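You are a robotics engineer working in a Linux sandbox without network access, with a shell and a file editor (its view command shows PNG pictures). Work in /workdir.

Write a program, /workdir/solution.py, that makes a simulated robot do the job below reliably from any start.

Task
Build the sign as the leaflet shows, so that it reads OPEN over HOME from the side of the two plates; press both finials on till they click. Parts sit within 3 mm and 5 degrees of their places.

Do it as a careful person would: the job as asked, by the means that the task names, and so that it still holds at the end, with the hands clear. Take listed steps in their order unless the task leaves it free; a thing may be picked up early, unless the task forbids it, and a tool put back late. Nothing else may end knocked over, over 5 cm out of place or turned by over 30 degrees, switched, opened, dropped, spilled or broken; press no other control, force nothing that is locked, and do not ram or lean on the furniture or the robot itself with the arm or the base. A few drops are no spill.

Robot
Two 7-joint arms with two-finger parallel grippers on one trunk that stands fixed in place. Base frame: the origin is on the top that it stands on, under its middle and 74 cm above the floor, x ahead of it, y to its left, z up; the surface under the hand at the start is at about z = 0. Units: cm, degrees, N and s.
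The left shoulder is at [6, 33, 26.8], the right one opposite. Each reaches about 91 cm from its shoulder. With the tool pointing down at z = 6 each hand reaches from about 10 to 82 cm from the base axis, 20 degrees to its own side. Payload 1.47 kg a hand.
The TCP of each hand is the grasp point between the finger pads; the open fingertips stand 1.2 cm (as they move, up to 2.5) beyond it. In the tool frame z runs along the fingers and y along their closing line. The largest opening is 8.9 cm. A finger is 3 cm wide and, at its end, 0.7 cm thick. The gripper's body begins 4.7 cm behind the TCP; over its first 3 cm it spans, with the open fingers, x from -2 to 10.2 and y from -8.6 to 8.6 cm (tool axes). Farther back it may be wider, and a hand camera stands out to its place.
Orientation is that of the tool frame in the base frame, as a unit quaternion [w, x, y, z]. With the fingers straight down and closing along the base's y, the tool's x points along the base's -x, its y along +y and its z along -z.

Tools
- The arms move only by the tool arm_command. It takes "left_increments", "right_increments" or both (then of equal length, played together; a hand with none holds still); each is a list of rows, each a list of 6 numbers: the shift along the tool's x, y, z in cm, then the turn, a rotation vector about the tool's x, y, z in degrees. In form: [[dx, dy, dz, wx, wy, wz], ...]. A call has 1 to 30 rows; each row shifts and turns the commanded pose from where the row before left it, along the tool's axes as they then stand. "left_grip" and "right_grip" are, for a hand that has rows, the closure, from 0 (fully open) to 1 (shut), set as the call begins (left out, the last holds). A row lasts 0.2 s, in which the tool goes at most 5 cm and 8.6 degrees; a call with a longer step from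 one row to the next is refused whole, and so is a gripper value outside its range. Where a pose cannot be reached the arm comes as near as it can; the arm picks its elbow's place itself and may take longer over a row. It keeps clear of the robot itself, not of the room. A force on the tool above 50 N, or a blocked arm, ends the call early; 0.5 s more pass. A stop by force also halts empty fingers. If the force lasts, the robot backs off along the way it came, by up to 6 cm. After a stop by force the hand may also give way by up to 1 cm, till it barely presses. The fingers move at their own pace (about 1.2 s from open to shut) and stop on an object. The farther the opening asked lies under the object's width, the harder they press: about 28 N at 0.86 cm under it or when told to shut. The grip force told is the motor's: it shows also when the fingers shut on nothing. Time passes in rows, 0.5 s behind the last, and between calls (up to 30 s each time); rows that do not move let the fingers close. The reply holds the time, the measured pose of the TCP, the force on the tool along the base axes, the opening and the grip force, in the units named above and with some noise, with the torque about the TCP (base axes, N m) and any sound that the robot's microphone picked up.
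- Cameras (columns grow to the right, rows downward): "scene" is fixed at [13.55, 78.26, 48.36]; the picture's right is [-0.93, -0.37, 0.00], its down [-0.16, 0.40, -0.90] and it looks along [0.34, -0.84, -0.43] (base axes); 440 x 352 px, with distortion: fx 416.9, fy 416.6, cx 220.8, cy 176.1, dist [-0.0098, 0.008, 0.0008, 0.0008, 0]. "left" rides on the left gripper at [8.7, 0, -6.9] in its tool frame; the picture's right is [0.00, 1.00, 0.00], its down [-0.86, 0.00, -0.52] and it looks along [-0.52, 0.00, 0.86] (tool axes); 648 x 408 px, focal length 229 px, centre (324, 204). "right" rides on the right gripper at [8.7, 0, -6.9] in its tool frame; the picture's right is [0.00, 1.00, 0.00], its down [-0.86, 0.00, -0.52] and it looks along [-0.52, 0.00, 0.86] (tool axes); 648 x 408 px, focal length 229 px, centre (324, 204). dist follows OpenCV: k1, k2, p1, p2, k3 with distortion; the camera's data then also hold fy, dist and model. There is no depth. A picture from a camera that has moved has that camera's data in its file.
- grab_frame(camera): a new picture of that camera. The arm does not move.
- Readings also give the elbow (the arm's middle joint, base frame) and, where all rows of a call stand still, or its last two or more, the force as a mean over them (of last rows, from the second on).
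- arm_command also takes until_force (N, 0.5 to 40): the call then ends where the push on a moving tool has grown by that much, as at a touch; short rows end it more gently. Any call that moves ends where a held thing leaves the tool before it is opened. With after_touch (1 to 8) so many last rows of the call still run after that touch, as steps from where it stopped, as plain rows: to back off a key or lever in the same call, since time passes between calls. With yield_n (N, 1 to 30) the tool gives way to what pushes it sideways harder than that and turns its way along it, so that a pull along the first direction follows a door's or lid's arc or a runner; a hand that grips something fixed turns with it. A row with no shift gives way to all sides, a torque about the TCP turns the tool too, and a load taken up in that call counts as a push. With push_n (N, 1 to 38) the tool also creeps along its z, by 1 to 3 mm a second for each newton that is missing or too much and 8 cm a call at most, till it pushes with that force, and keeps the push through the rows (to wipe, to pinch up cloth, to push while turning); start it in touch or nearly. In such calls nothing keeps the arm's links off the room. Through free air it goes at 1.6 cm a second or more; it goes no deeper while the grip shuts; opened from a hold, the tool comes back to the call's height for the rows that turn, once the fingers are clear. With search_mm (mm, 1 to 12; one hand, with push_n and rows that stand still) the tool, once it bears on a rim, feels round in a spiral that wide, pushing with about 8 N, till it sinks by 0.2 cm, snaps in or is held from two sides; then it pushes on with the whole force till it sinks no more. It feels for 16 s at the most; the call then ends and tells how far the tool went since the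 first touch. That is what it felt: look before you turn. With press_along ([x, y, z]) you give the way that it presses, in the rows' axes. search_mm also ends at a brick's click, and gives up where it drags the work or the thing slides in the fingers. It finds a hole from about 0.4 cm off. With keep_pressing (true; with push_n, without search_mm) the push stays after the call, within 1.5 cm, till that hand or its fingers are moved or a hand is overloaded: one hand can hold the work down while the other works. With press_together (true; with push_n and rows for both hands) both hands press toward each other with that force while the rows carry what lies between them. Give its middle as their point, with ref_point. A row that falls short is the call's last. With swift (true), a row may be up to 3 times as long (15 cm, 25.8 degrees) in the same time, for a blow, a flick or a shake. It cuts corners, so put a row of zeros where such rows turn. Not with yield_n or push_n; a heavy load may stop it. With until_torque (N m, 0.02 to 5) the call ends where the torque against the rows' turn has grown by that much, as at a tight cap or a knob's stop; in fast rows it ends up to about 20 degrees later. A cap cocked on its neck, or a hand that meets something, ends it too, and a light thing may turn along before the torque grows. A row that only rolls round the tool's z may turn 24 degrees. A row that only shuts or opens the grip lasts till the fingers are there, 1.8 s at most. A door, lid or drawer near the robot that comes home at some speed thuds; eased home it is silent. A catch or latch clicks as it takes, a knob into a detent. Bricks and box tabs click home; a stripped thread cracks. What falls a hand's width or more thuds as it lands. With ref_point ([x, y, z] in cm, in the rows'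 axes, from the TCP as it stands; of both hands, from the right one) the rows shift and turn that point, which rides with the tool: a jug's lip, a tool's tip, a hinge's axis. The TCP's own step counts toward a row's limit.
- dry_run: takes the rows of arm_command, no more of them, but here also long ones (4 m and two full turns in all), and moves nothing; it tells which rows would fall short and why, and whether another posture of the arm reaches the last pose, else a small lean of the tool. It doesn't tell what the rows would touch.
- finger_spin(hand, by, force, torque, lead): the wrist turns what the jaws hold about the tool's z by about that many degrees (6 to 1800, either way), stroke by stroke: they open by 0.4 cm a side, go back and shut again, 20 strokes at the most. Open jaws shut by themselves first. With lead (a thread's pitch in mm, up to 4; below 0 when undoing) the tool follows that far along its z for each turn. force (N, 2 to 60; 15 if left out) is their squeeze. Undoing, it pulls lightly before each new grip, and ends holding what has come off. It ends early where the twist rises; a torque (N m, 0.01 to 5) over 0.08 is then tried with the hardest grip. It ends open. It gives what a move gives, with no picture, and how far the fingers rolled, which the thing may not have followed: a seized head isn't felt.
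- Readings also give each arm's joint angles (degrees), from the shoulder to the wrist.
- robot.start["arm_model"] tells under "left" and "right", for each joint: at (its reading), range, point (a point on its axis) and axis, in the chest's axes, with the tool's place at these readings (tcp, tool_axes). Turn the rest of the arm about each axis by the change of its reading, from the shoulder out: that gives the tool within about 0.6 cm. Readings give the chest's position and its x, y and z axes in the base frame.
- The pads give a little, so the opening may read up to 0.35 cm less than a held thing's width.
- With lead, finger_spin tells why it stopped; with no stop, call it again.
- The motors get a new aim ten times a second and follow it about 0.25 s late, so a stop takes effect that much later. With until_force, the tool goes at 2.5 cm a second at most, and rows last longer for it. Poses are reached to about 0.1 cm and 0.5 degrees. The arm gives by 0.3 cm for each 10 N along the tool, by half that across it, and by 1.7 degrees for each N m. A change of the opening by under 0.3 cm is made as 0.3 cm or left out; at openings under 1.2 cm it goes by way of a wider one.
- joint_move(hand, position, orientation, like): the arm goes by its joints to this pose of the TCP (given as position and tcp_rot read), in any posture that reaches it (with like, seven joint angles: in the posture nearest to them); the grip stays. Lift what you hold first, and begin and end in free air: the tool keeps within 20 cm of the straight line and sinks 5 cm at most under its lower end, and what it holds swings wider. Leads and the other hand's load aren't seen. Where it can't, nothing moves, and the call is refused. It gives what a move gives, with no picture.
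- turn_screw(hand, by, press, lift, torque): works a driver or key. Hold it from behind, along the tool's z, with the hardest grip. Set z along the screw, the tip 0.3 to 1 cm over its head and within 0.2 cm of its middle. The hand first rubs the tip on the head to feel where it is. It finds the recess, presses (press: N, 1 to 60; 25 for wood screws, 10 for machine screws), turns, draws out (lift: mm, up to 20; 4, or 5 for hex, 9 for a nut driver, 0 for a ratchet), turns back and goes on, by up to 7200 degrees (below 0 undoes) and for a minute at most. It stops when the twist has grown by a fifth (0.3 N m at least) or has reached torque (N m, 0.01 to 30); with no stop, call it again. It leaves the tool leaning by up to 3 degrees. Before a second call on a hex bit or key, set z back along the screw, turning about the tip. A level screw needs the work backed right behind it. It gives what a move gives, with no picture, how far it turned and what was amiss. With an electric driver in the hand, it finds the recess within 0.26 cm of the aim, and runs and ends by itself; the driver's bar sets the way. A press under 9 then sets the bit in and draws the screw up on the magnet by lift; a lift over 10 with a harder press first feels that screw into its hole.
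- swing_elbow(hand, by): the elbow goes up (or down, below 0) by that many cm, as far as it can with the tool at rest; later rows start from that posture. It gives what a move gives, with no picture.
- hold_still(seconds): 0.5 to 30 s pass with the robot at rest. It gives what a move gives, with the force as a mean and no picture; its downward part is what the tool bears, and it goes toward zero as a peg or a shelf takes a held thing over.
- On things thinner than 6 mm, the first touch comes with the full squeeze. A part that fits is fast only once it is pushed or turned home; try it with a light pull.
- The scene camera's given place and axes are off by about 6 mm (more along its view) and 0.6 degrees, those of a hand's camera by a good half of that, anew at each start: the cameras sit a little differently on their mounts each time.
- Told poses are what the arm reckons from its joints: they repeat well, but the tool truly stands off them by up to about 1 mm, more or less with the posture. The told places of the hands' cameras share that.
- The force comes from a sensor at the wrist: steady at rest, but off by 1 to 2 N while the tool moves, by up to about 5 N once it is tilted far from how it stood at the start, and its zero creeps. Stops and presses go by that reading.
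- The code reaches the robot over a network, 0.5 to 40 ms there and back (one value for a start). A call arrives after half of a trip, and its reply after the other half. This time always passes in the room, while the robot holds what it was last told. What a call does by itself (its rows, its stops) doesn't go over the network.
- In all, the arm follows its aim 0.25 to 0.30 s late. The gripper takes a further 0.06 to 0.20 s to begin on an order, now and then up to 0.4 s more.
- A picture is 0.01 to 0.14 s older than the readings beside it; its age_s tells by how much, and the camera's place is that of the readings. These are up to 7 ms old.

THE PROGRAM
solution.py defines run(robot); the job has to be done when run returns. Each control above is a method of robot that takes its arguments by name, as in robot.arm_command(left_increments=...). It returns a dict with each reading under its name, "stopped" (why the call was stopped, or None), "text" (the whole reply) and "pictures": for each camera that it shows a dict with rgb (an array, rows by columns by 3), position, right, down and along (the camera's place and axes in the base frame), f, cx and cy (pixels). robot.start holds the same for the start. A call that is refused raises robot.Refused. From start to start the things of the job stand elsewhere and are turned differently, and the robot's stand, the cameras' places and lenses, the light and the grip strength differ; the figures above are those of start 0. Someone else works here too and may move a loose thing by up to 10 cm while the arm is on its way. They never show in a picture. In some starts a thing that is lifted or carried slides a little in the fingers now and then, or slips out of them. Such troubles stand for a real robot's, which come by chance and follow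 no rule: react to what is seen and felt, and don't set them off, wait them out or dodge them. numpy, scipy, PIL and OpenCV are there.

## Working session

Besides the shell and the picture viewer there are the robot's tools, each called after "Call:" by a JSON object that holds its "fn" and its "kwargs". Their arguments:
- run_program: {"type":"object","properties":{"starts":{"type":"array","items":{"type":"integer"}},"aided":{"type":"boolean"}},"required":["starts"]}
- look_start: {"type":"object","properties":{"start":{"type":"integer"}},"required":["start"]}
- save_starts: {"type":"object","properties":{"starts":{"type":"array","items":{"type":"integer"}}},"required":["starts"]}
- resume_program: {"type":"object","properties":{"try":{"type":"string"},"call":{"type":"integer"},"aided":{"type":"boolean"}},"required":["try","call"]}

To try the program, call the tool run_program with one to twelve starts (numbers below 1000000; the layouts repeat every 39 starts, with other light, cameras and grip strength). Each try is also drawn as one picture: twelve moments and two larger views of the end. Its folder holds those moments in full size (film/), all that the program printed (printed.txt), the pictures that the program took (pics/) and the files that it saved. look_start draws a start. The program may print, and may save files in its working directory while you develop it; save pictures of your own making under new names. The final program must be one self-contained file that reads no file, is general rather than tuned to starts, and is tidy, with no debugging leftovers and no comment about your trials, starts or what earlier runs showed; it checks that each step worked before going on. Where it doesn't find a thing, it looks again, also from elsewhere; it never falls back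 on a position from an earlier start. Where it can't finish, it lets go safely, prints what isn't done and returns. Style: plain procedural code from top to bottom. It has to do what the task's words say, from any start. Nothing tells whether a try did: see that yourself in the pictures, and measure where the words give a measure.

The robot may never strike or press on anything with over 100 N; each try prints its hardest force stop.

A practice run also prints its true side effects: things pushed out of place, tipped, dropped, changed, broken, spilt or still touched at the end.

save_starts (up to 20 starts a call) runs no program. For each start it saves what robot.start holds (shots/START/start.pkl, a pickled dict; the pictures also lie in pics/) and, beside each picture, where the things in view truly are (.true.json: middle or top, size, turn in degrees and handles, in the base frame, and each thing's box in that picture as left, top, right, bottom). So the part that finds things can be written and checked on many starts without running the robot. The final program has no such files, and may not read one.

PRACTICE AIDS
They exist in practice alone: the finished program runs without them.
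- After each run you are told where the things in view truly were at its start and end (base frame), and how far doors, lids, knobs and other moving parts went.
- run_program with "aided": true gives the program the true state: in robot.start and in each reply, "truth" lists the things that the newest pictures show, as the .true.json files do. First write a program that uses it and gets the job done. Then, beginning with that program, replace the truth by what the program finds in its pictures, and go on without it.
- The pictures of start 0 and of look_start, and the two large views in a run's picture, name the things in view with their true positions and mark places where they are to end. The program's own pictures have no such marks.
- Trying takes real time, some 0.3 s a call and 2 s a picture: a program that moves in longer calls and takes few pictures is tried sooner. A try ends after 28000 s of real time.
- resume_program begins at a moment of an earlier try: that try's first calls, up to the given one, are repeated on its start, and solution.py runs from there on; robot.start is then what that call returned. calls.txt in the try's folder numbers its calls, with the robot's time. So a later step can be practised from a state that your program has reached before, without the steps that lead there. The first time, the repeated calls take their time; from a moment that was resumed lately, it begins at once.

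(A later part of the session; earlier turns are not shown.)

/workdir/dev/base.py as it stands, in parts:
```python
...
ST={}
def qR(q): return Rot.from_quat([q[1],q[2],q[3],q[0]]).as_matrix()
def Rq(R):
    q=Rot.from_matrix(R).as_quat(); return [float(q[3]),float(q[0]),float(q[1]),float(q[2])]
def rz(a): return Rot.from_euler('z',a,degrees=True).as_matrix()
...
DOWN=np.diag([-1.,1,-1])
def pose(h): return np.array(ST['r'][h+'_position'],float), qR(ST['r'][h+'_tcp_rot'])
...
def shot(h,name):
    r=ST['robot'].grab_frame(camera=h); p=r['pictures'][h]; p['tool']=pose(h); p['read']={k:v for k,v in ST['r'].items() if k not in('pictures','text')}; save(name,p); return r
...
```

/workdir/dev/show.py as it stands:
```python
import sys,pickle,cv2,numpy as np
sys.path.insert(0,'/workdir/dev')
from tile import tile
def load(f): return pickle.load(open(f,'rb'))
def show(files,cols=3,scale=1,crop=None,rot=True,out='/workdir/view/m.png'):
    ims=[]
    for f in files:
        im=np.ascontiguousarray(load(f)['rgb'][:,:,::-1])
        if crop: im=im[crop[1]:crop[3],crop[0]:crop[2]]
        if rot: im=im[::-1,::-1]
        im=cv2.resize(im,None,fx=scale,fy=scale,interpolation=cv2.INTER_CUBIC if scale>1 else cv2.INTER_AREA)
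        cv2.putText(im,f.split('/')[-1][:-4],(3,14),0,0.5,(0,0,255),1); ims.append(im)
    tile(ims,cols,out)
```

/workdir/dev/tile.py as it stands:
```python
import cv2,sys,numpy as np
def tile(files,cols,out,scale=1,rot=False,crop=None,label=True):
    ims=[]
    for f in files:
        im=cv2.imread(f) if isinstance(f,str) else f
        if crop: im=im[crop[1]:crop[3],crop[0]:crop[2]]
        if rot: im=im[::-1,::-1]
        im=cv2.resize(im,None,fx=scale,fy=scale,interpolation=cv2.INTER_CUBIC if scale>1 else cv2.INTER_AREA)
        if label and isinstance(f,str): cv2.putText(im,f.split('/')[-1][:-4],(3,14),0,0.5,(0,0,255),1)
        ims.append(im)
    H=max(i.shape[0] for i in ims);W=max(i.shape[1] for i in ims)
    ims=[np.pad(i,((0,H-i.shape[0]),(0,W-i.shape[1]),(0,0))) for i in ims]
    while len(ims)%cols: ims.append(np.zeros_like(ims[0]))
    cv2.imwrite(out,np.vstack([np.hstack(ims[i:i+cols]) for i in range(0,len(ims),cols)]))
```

Call:
{"fn": "run_program", "kwargs": {"starts": [0]}}

```text
start 0: the program ran to its end; ended at 54 s after 46 calls; force stops 0; side effects: pt sleeve was pushed out of place; picture: runs/007_start0/film.png
truly, at the start (base frame, cm): sign plinth middle [38.2, -3.4, 1.5], turned -90.0 degrees; letter rail middle [16.0, -2.5, 1.1], turned 70.0 degrees; block letter middle [64.5, 31.0, 3.4], turned -32.0 degrees; block letter middle [49.1, 15.0, 3.4], turned 109.0 degrees; block letter middle [43.0, 31.4, 3.4], turned 48.0 degrees; block letter middle [40.7, 22.1, 3.4], turned 58.0 degrees; block letter middle [12.1, 19.1, 3.4], turned 26.0 degrees; block letter middle [54.2, 34.1, 3.4], turned 34.0 degrees; block letter middle [19.9, 25.8, 3.4], turned -89.0 degrees; block letter middle [48.8, 4.6, 3.4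], turned -7.0 degrees; sign post middle [39.2, -30.0, 0.9], turned 108.0 degrees; sign post middle [46.0, -31.6, 0.9], turned 101.0 degrees; day plate middle [33.5, -33.0, 1.8], turned -90.0 degrees; time plate middle [27.5, -38.6, 1.8], turned -177.0 degrees; ball finial middle [58.6, -30.6, 1.3], turned 13.0 degrees; ball finial middle [21.4, -28.3, 1.3], turned 132.0 degrees
truly, at the end (base frame, cm): sign plinth middle [38.2, -3.4, 1.5], turned -90.0 degrees; letter rail middle [16.0, -2.5, 1.1], turned 70.0 degrees; block letter middle [64.5, 31.0, 3.4], turned -32.0 degrees; block letter middle [49.1, 15.0, 3.4], turned 109.0 degrees; block letter middle [43.0, 31.4, 3.4], turned 48.0 degrees; block letter middle [40.7, 22.1, 3.4], turned 58.0 degrees; block letter middle [12.1, 19.1, 3.4], turned 26.0 degrees; block letter middle [54.2, 34.1, 3.4], turned 34.0 degrees; block letter middle [19.9, 25.8, 3.4], turned -89.0 degrees; block letter middle [48.8, 4.6, 3.4], turned -7.0 degrees; sign post middle [39.2, -30.0, 0.9], turned 108.0 degrees; sign post middle [46.0, -31.6, 0.9], turned 101.0 degrees; day plate middle [33.5, -33.0, 1.8], turned -90.0 degrees; time plate middle [27.5, -38.6, 1.8], turned -177.0 degrees; ball finial middle [58.6, -30.6, 1.3], turned 13.0 degrees; ball finial middle [21.4, -28.3, 1.3], turned 132.0 degrees
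0.0 [115.0, -88.6, -88.9, 161.8, -88.7, 89.2, -83.0] None 4693.9
  up1 38.1 [25.96, -14.92, 3.55] [0.003, 0.003, 1.0, -0.001] [-0.2, 0.0, 0.1] 1.81 0.1 [114.9, -88.4, -86.4, 161.8, -86.4, 89.8, -83.0] None 4695.9
STOP stopped in row 5 (right hand): the force on the tool changed by as much as was asked; the commanded pose now lies on the row's line, as far along as the tool got
touch 0.6 40.8 [25.98, -14.93, 2.43] [0.0, -0.001, 1.0, -0.001] [0.1, 0.2, 0.6] 3.59 0.1 [114.8, -87.9, -89.1, 161.7, -88.5, 88.3, -83.5] stopped in row 5 (right hand): the force on the tool changed by as much as was asked; the commanded pose now lies on the row's line, as far along as the tool got 4701.5
  still 41.8 [25.97, -14.92, 2.43] [0.0, -0.001, 1.0, 0.0] [0.0, 0.1, 0.4] 3.59 0.4 [114.8, -87.9, -89.1, 161.7, -88.5, 88.3, -83.5] None 4703.4
  up1 42.5 [26.0, -15.04, 3.44] [0.0, -0.001, 1.0, 0.0] [-0.2, -0.1, 0.1] 3.59 0.0 [114.4, -87.8, -86.7, 161.8, -86.2, 88.9, -83.8] None 4705.1
STOP stopped in row 6 (right hand): the force on the tool changed by as much as was asked; the commanded pose now lies on the row's line, as far along as the tool got
touch 0.4 45.4 [25.94, -14.93, 2.23] [0.0, -0.001, 1.0, 0.0] [0.1, 0.3, 0.6] 5.27 0.0 [114.8, -87.2, -89.6, 161.8, -88.8, 87.5, -83.5] stopped in row 6 (right hand): the force on the tool changed by as much as was asked; the commanded pose now lies on the row's line, as far along as the tool got 4711.4
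  still 46.3 [25.94, -14.93, 2.23] [0.0, -0.001, 1.0, 0.0] [0.0, 0.2, 0.4] 5.27 0.1 [114.8, -87.2, -89.6, 161.8, -88.8, 87.5, -83.5] None 4713.1
  up1 47.0 [26.0, -15.03, 3.27] [0.001, 0.0, 1.0, 0.001] [-0.2, 0.0, -0.3] 5.27 0.0 [114.3, -87.1, -87.1, 161.9, -86.4, 88.1, -83.8] None 4714.3
STOP stopped in row 9 (right hand): the force on the tool changed by as much as was asked; the commanded pose now lies on the row's line, as far along as the tool got
touch 0 50.6 [25.99, -15.0, 1.22] [0.001, -0.001, 1.0, 0.0] [0.2, 0.1, 0.7] 8.88 0.1 [114.9, -86.2, -92.1, 161.8, -90.9, 85.8, -83.5] stopped in row 9 (right hand): the force on the tool changed by as much as was asked; the commanded pose now lies on the row's line, as far along as the tool got 4721.3
  still 51.5 [25.99, -15.0, 1.22] [0.001, -0.001, 1.0, 0.0] [0.2, 0.1, 0.4] 8.88 0.1 [114.8, -86.3, -92.1, 161.8, -90.9, 85.8, -83.5] None 4722.8
  up1 52.3 [25.96, -14.96, 2.2] [0.001, -0.001, 1.0, 0.001] [-0.1, 0.2, 0.0] 8.88 0.1 [114.5, -86.1, -89.7, 161.9, -88.6, 86.4, -83.6] None 4724.4
```

```bash
cd /workdir; cut -c1-190 runs/007_start0/printed.txt | head -52; python3 -c "
import sys;sys.path.insert(0,'dev')
from show import *
d='runs/007_start0/'
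show([d+n+'.pkl' for n in 'front0 front0.4 front0.8 side back'.split()],5,1.5,(214,94,434,394))
show([d+n+'.pkl' for n in 'own0 own0.4 own0.6 own0.8'.split()],2,1,out='view/n.png')"
```

```text
 0.0 [37.85, 10.05, 33.36] [0.0, 0.0, 1.0, 0.0] [0.0, 0.0, 0.0] 8.88 0.1 [49.3, -17.1, -11.4, 116.7, -3.4, 80.1, -141.1] None 4607.5
 4.2 [35.95, -24.01, 17.05] [0.001, 0.706, 0.708, -0.003] [0.0, -0.1, 0.0] 8.88 0.0 [35.7, -28.4, -18.3, 152.3, -10.7, 55.6, -64.6] None 4616.0
 8.2 [35.77, -3.9, 28.83] [0.33, 0.608, 0.642, -0.332] [0.8, -0.6, 0.2] 8.88 0.0 [131.7, -106.9, -67.9, 141.6, -86.2, 61.2, -175.3] None 4624.9
0 9.0 [35.95, -23.98, 17.04] [0.0, 0.706, 0.708, -0.001] [-0.2, -0.3, 0.0] 8.88 0.1 [35.8, -28.5, -18.4, 152.3, -10.6, 55.5, -64.7] None 4626.4
0.4 10.3 [35.95, -23.98, 17.04] [0.0, 0.706, 0.708, -0.001] [-0.2, -0.3, 0.0] 5.27 0.2 [35.8, -28.5, -18.4, 152.3, -10.6, 55.5, -64.7] None 4630.8
0.6 11.5 [35.95, -23.98, 17.03] [0.0, 0.706, 0.708, -0.001] [0.0, -0.3, 0.0] 3.59 0.1 [35.8, -28.5, -18.4, 152.3, -10.6, 55.5, -64.7] None 4634.5
0.8 12.7 [35.95, -23.98, 17.03] [0.0, 0.706, 0.708, -0.001] [0.0, -0.2, 0.2] 1.81 0.0 [35.8, -28.5, -18.4, 152.3, -10.6, 55.5, -64.7] None 4638.2
1 13.9 [35.95, -23.98, 17.02] [0.0, 0.706, 0.708, -0.001] [-0.2, -0.2, 0.0] 0.0 22.6 [35.8, -28.4, -18.4, 152.3, -10.6, 55.5, -64.7] None 4642.1
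 16.9 [35.99, -23.98, 17.03] [0.001, -0.001, 1.0, -0.001] [-0.3, 0.1, -0.1] 1.81 0.2 [54.0, -33.2, -35.7, 151.8, -22.2, 58.1, -144.9] None 4650.1
 20.4 [35.87, -23.98, 17.21] [-0.001, -0.631, 0.775, -0.002] [0.0, 0.2, -0.1] 1.81 0.1 [123.2, -115.4, -51.7, 143.0, -75.1, 133.1, -175.2] None 4658.9
STOP stopped in row 14 (right hand): the force on the tool changed by as much as was asked; the commanded pose now lies on the row's line, as far along as the tool got
touch 1 32.0 [25.97, -14.89, 2.42] [0.002, -0.002, 1.0, -0.001] [-0.3, 0.1, 1.0] 0.0 23.1 [115.1, -89.4, -89.2, 161.7, -89.2, 89.8, -83.4] stopped in row 14 (right hand): the force on the to
clock: 32.0
left_position: [29.97, 14.93, 32.88]
left_tcp_rot: [0.003, 0.001, 1.0, 0.001]
left_contact_force: [-0.3, 0.2, -0.1]
left_moment: [-0.01, -0.02, 0.01]
left_finger_gap: 8.88
left_grasp_force: 0.2
left_joint angles: [114.2, -61.6, -42.5, 128.1, -37.9, 102.6, -99.0]
left_elbow: [18.98, 53.41, 44.11]
right_position: [25.97, -14.89, 2.42]
right_tcp_rot: [0.002, -0.002, 1.0, -0.001]
right_contact_force: [-0.3, 0.1, 1.0]
right_moment: [-0.01, -0.03, -0.02]
right_finger_gap: 0.0
right_grasp_force: 23.1
right_joint angles: [115.1, -89.4, -89.2, 161.7, -89.2, 89.8, -83.4]
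right_elbow: [23.21, -57.29, 27.21]
right joints allow a turn about the tool's z of: [250.0, -90.0]
chest position: [0.04, 0.01, 26.79]
chest axes: [[1.0, 0.0, 0.0], [0.0, 1.0, 0.0], [0.0, 0.0, 1.0]]
stopped in row 14 (right hand): the force on the tool changed by as much as was asked; the commanded pose now lies on the row's line, as far along as the tool got
  still 33.0 [25.97, -14.9, 2.42] [0.002, -0.002, 1.0, -0.001] [-0.4, 0.1, 0.6] 0.0 22.7 [115.1, -89.4, -89.2, 161.8, -89.2, 89.8, -83.4] None 4685.3
  up1 33.7 [25.96, -14.86, 3.42] [0.003, -0.002, 1.0, -0.001] [0.1, 0.1, 0.0] 0.0 23.1 [115.1, -89.2, -86.7, 161.7, -86.9, 90.4, -83.4] None 4687.1
STOP stopped in row 5 (right hand): the force on the tool changed by as much as was asked; the commanded pose now lies on the row's line, as far along as the tool got
touch 0.8 36.4 [26.0, -14.93, 2.51] [0.002, 0.003, 1.0, -0.002] [0.0, -0.1, 0.7] 1.81 0.0 [115.0, -88.6, -88.9, 161.7, -88.7, 89.2, -83.0] stopped in row 5 (right hand): the force on the too
  still 37.4 [25.99, -14.92, 2.51] [0.002, 0.002, 1.0, -0.001] [0.0, -0.2, 0.2] 1.81 0.0 [115.0, -88.6, -88.9, 161.8, -88.7, 89.2, -83.0] None 4693.9
  up1 38.1 [25.96, -14.92, 3.55] [0.003, 0.003, 1.0, -0.001] [-0.2, 0.0, 0.1] 1.81 0.1 [114.9, -88.4, -86.4, 161.8, -86.4, 89.8, -83.0] None 4695.9
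STOP stopped in row 5 (right hand): the force on the tool changed by as much as was asked; the commanded pose now lies on the row's line, as far along as the tool got
touch 0.6 40.8 [25.98, -14.93, 2.43] [0.0, -0.001, 1.0, -0.001] [0.1, 0.2, 0.6] 3.59 0.1 [114.8, -87.9, -89.1, 161.7, -88.5, 88.3, -83.5] stopped in row 5 (right hand): the force on the tool
  still 41.8 [25.97, -14.92, 2.43] [0.0, -0.001, 1.0, 0.0] [0.0, 0.1, 0.4] 3.59 0.4 [114.8, -87.9, -89.1, 161.7, -88.5, 88.3, -83.5] None 4703.4
  up1 42.5 [26.0, -15.04, 3.44] [0.0, -0.001, 1.0, 0.0] [-0.2, -0.1, 0.1] 3.59 0.0 [114.4, -87.8, -86.7, 161.8, -86.2, 88.9, -83.8] None 4705.1
STOP stopped in row 6 (right hand): the force on the tool changed by as much as was asked; the commanded pose now lies on the row's line, as far along as the tool got
touch 0.4 45.4 [25.94, -14.93, 2.23] [0.0, -0.001, 1.0, 0.0] [0.1, 0.3, 0.6] 5.27 0.0 [114.8, -87.2, -89.6, 161.8, -88.8, 87.5, -83.5] stopped in row 6 (right hand): the force on the tool ch
  still 46.3 [25.94, -14.93, 2.23] [0.0, -0.001, 1.0, 0.0] [0.0, 0.2, 0.4] 5.27 0.1 [114.8, -87.2, -89.6, 161.8, -88.8, 87.5, -83.5] None 4713.1
  up1 47.0 [26.0, -15.03, 3.27] [0.001, 0.0, 1.0, 0.001] [-0.2, 0.0, -0.3] 5.27 0.0 [114.3, -87.1, -87.1, 161.9, -86.4, 88.1, -83.8] None 4714.3
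STOP stopped in row 9 (right hand): the force on the tool changed by as much as was asked; the commanded pose now lies on the row's line, as far along as the tool got
touch 0 50.6 [25.99, -15.0, 1.22] [0.001, -0.001, 1.0, 0.0] [0.2, 0.1, 0.7] 8.88 0.1 [114.9, -86.2, -92.1, 161.8, -90.9, 85.8, -83.5] stopped in row 9 (right hand): the force on the tool cha
  still 51.5 [25.99, -15.0, 1.22] [0.001, -0.001, 1.0, 0.0] [0.2, 0.1, 0.4] 8.88 0.1 [114.8, -86.3, -92.1, 161.8, -90.9, 85.8, -83.5] None 4722.8
  up1 52.3 [25.96, -14.96, 2.2] [0.001, -0.001, 1.0, 0.001] [-0.1, 0.2, 0.0] 8.88 0.1 [114.5, -86.1, -89.7, 161.9, -88.6, 86.4, -83.6] None 4724.4
```

View /workdir/view/m.png

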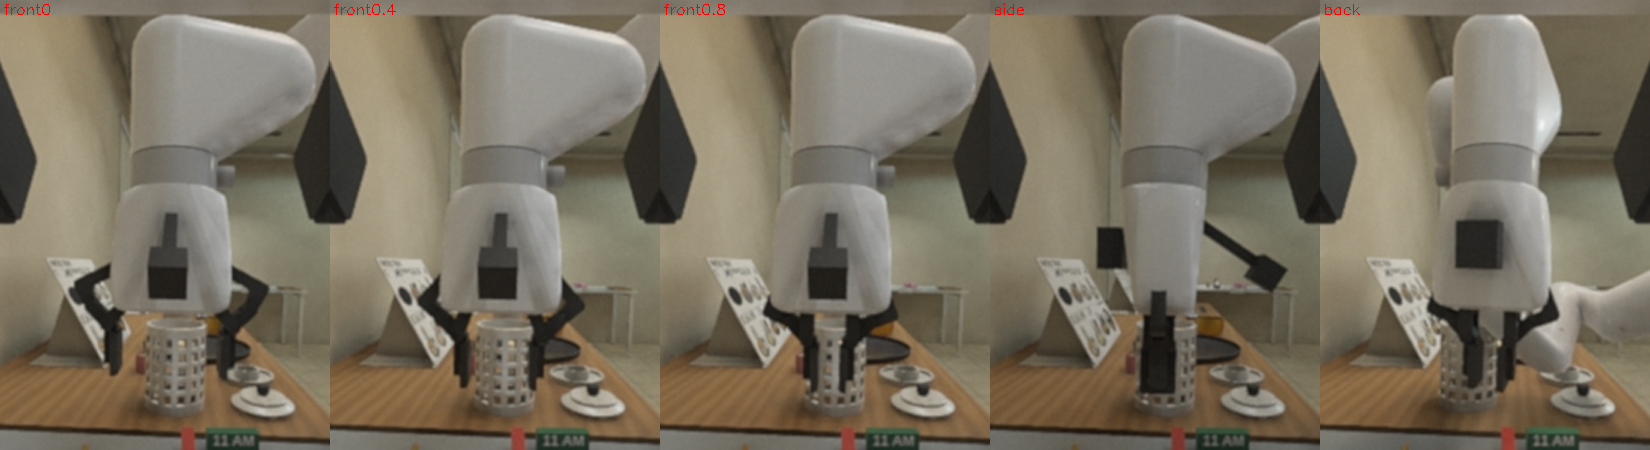

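View /workdir/view/n.png

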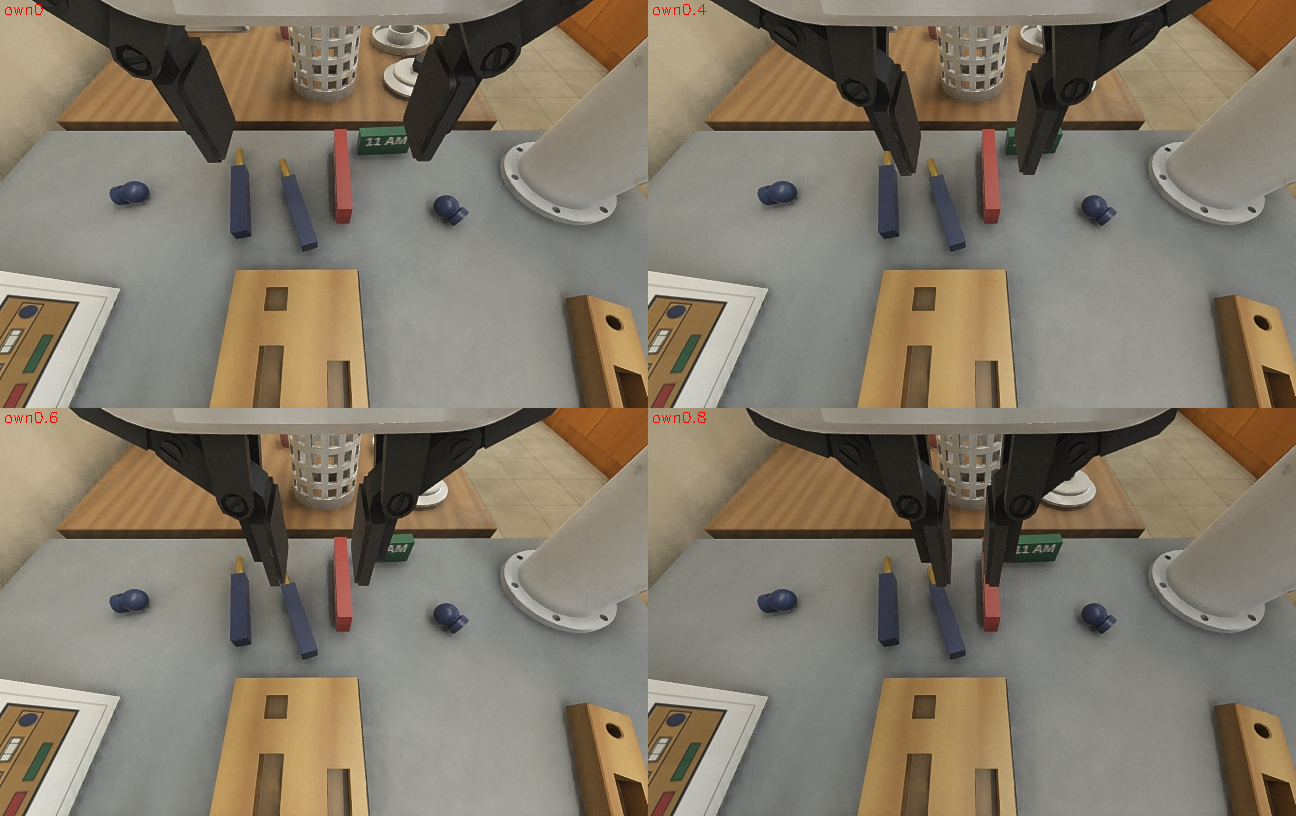

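```bash
cd /workdir; cat > dev/rect.py <<'E'
import sys;sys.path.insert(0,'/workdir/dev')
from show import *
from base import *
def proj(p,P):
    d=P-p['position']; z=d@p['along']
    return np.stack([p['cx']+p['f']*(d@p['right'])/z,p['cy']+p['f']*(d@p['down'])/z],-1)-0.5
def rect(p,o,ex,ey,xr,yr,s=30,grid=1,lab=2):
    X,Y=np.meshgrid(np.arange(xr[0],xr[1],1/s),np.arange(yr[1],yr[0],-1/s))
    P=np.array(o)+X[...,None]*np.array(ex)+Y[...,None]*np.array(ey)
    uv=proj(p,P).astype('f4')
    im=cv2.remap(np.ascontiguousarray(p['rgb'][:,:,::-1]),uv[...,0],uv[...,1],cv2.INTER_CUBIC)
    ov=im.copy()
    if grid:
      for x in np.arange(np.ceil(xr[0]),xr[1],grid):
        u=int(round((x-xr[0])*s)); cv2.line(ov,(u,0),(u,im.shape[0]),(0,255,255) if x%lab==0 else (255,255,0),1)
        if x%lab==0: cv2.putText(im,f'{x:g}',(u,12),0,.4,(0,0,255),1);cv2.putText(ov,f'{x:g}',(u,12),0,.4,(0,0,255),1)
      for y in np.arange(np.ceil(yr[0]),yr[1],grid):
        v=int(round((yr[1]-y)*s)); cv2.line(ov,(0,v),(im.shape[1],v),(0,255,255) if y%lab==0 else (255,255,0),1)
        if y%lab==0: cv2.putText(im,f'{y:g}',(0,v),0,.4,(0,0,255),1);cv2.putText(ov,f'{y:g}',(0,v),0,.4,(0,0,255),1)
    return cv2.addWeighted(im,.75,ov,.25,0)
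E
python3 -c "
import sys;sys.path.insert(0,'dev')
from rect import *
d='runs/007_start0/'
ims=[]
for n,ax in (('front0.6',1),('front0.8',1),('side',0)):
    p=load(d+n+'.pkl');r=p['read'];R=qR(r['right_tcp_rot'])
    ims.append(rect(p,r['right_position'],R[:,ax],-R[:,2],(-8,12),(-4,30),28))
tile(ims,3,'view/m.png')"
```

```text
(no output)
```

View /workdir/view/m.png

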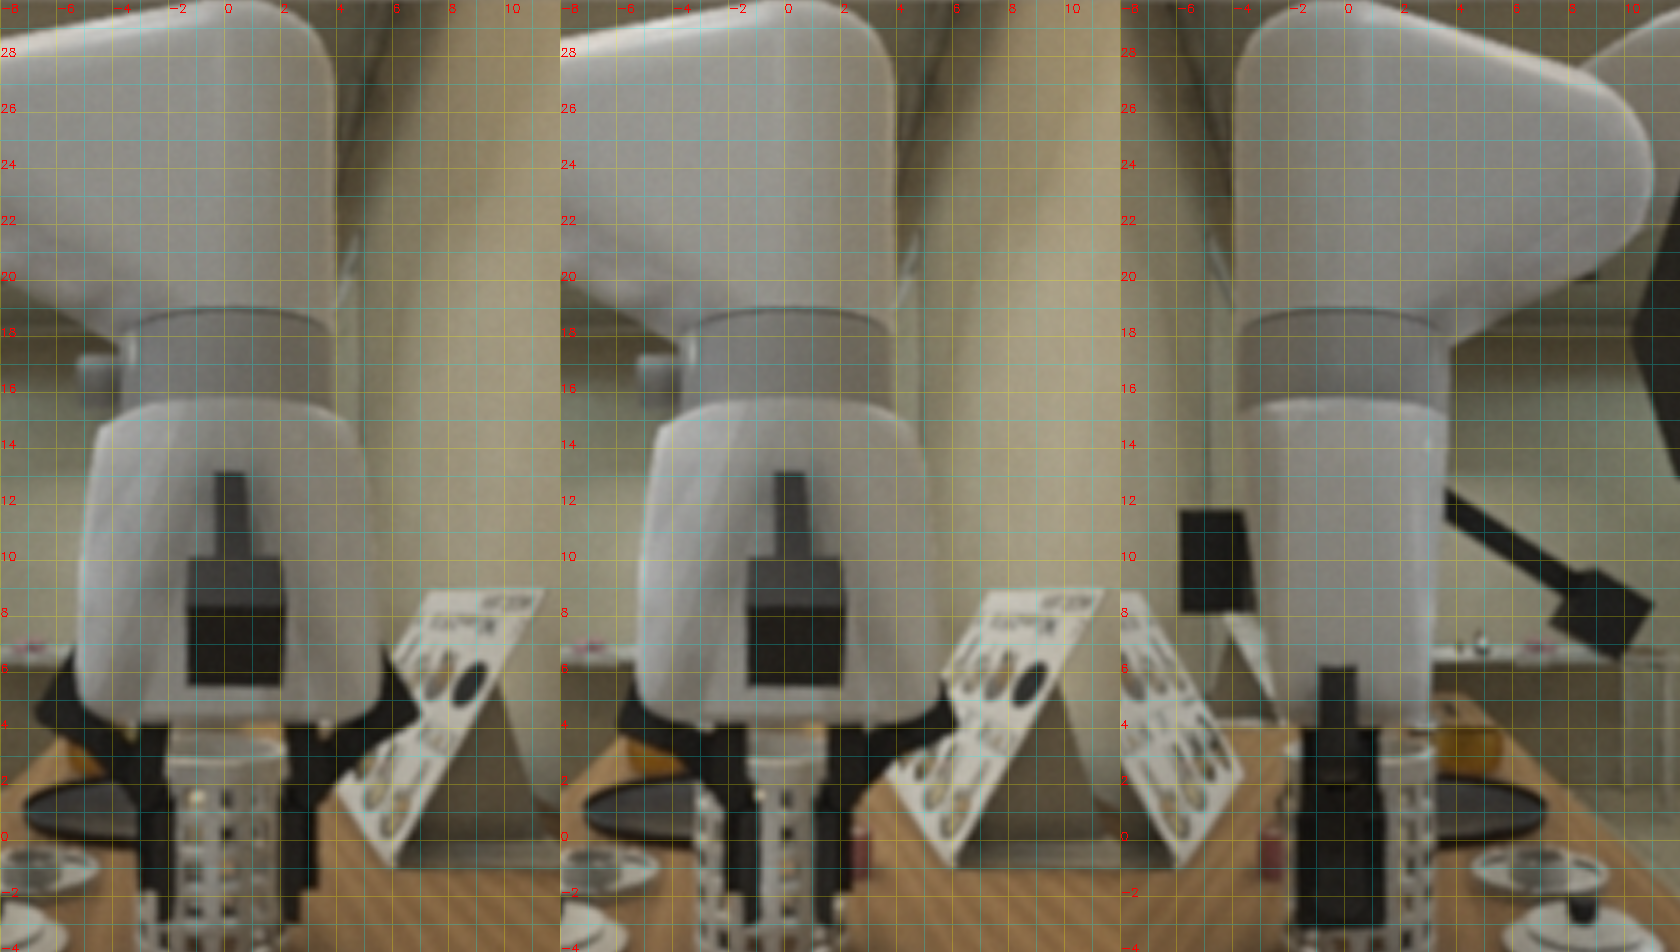

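```bash
cd /workdir; python3 -c "
import sys;sys.path.insert(0,'dev')
from rect import *
d='runs/006_start0/'
ims=[]
ims.append(rect(load(d+'pl2.pkl'),[38.2,-3.4,3],[0,-1,0],[1,0,0],(-19,19),(-7,7),45))
a=np.radians(70)
ims.append(rect(load(d+'rail1.pkl'),[16,-2.5,2.2],[-np.cos(a),-np.sin(a),0],[np.sin(a),-np.cos(a),0],(-19,19),(-3,3),45))
a=np.radians(108)
i1=rect(load(d+'post0.pkl'),[39.2,-30,.9],[-np.cos(a),-np.sin(a),0],[np.sin(a),-np.cos(a),0],(-8,8),(-3,3),45)
i2=rect(load(d+'fin0.pkl'),[58.6,-30.6,1.3],[1,0,0],[0,1,0],(-3,3),(-3,3),45)
i3=rect(load(d+'rail0.pkl'),[21.4,-28.3,1.3],[1,0,0],[0,1,0],(-3,3),(-3,3),45)
i4=rect(load('runs/007_start0/own0.pkl'),[58.6,-30.6,1.3],[1,0,0],[0,1,0],(-3,3),(-3,3),45)
ims.append(np.hstack([i1,i2,i3,i4]))
W=ims[0].shape[1]
cv2.imwrite('view/m.png',np.vstack([np.pad(i,((0,0),(0,W-i.shape[1]),(0,0))) for i in ims]))
"
```

```text
(no output)
```

View /workdir/view/m.png

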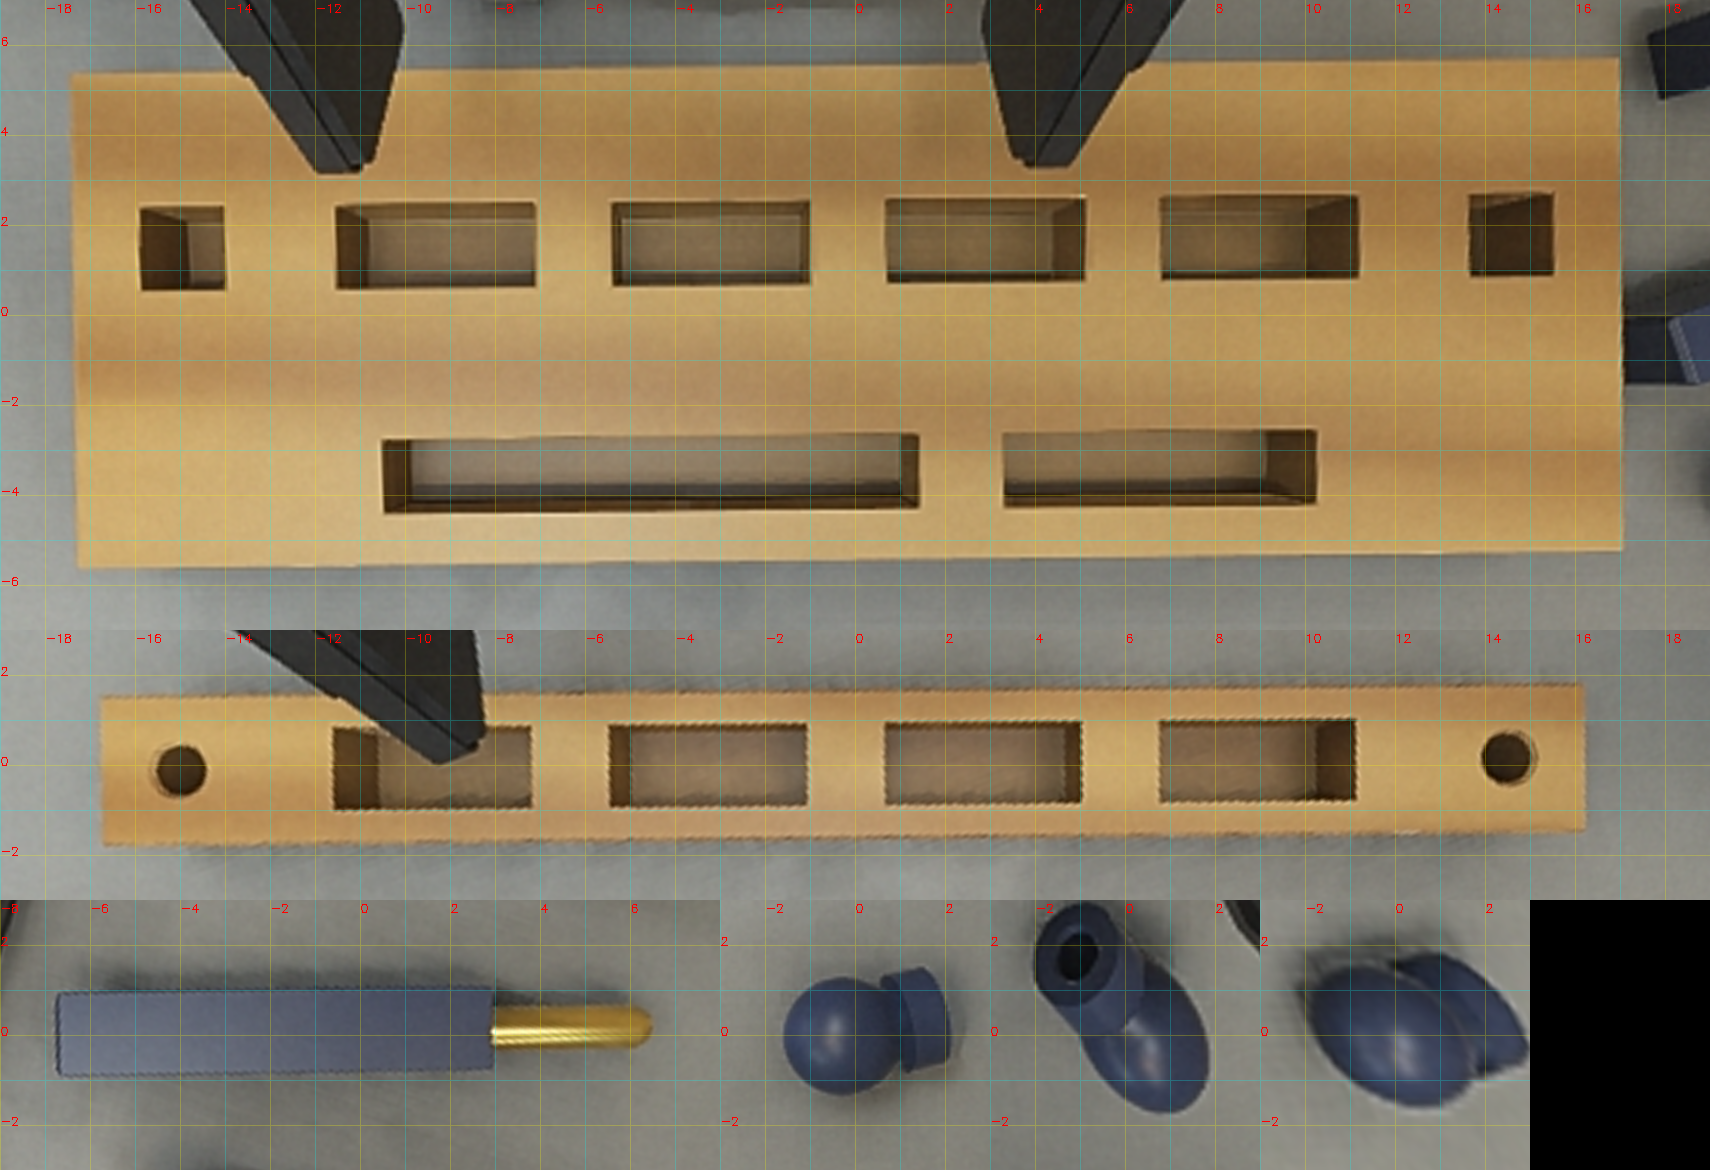

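```bash
cd /workdir; cat > dev/kin.py <<'E'
def chain(hand, q):
    """Joint points, joint axes, TCP and tool axes for joint angles q (n x 7, degrees)."""
    m = ST['model'][hand]
    q = np.radians(np.atleast_2d(q) - m['at'])
    R = np.broadcast_to(np.eye(3), (len(q), 3, 3)); t = np.zeros((len(q), 3))
    pts, axes = [], []
    for j in range(7):
        a, p = np.array(m['axis'][j]), np.array(m['point'][j]); a=a/np.linalg.norm(a)
        pts.append(R @ p + t); axes.append(R @ a)
        K = np.cross(np.eye(3), a)
        R = R @ (np.eye(3) + np.sin(q[:, j])[:, None, None] * K + (1 - np.cos(q[:, j]))[:, None, None] * (K @ K))
        t = pts[-1] - R @ p
    c = np.array([0,0,26.8])
    return np.stack(pts, 1) + c, np.stack(axes, 1), R @ np.array(m['tcp']) + t + c, R @ np.array(m['tool_axes']).T
def jac(pts,axes,p):
    return np.concatenate([np.cross(axes, p[:, None] - pts)/30, axes], 2).transpose(0, 2, 1)
def ik(hand,p,R,q0,w=(1,1,.15,1,1,1,1),n=60):
    q=np.array(np.atleast_2d(q0),float); w=np.array(w)
    for i in range(n):
        pts,axes,tp,tR=chain(hand,q)
        e=np.concatenate([(p-tp)/30,Rot.from_matrix(R@tR.transpose(0,2,1)).as_rotvec()],1)
        J=jac(pts,axes,tp)*w
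        dq=(J.transpose(0,2,1)@np.linalg.solve(J@J.transpose(0,2,1)+1e-3*np.eye(6),e[...,None]))[...,0]*w
        dq*=np.minimum(1,.4/(np.abs(dq).max(1,keepdims=True)+1e-9))
        q+=np.degrees(dq)
    q[:,6]=(q[:,6]+180)%360-180
    return q,np.linalg.norm(e,axis=1)
def jmove(h,p,R):
    p=np.array(p,float); s=1 if h=='right' else -1
    az=np.degrees(np.arctan2(p[1]+33*s,p[0]-6))
    q,e=ik(h,p,R,[[az*s,-10,0,130,0,60,a] for a in(-120,0,120)],w=(1,1,0,1,1,1,1))
    q=q[np.argmin(e+1e-4*np.abs(q[:,4]))]; q0=np.array(ST['r'][h+'_joint angles']); t=ST['r']['clock']; t0=time.time()
    try: ST['r']=ST['robot'].joint_move(hand=h,position=[float(v) for v in p],orientation=Rq(R),like=[float(v) for v in q])
    except ST['robot'].Refused as x: print('REFUSED',p,q.round(),x); return
    P,RR=pose(h); q1=np.array(ST['r'][h+'_joint angles'])
    print(h,'jm dt %.1f real %.1f dq %.0f'%(ST['r']['clock']-t,time.time()-t0,abs(q1-q0).max()),'err',(P-p).round(2),'%.2f'%np.degrees(Rot.from_matrix(RR.T@R).magnitude()),q.round(),(q1-q).round(),'fk',(chain(h,q1)[2][0]-P).round(2),ST['r']['stopped'])
E
cat dev/base.py dev/kin.py > solution.py; cat >> solution.py <<'E'
def run(robot):
    ST['robot']=robot; ST['r']=robot.start; ST['model']=robot.start['arm_model']
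    py=[t for t in robot.start['truth'] if 'plinth' in t['name']][0]['centre'][1]
    print('t0',time.time())
    jmove('right',[25,-60,38],rz(-120)@DOWN)
    n=0
    for x,y,a in [(48,45,90),(25,45+0,90),(48,22,120),(50,0,150),(25,20,-150),(25,0,-150)]:
        if np.hypot(x-6,y+py-33)<26: x=32
        jmove('left',[x,y+py,26],rz(a)@DOWN); shot('left',f's{n}'); n+=1
    jmove('left',[25,60,38],rz(120)@DOWN)
    for x,y,a in [(32,-30,-90),(48,-30,-90),(48,-5,-120),(48,20,-90),(28,20,150),(28,-5,180)]:
        if np.hypot(x-6,y+py+33)<26: x=32
        jmove('right',[x,y+py,26],rz(a)@DOWN); shot('right',f's{n}'); n+=1
    print('t1',time.time())
E
```

```text
(no output)
```

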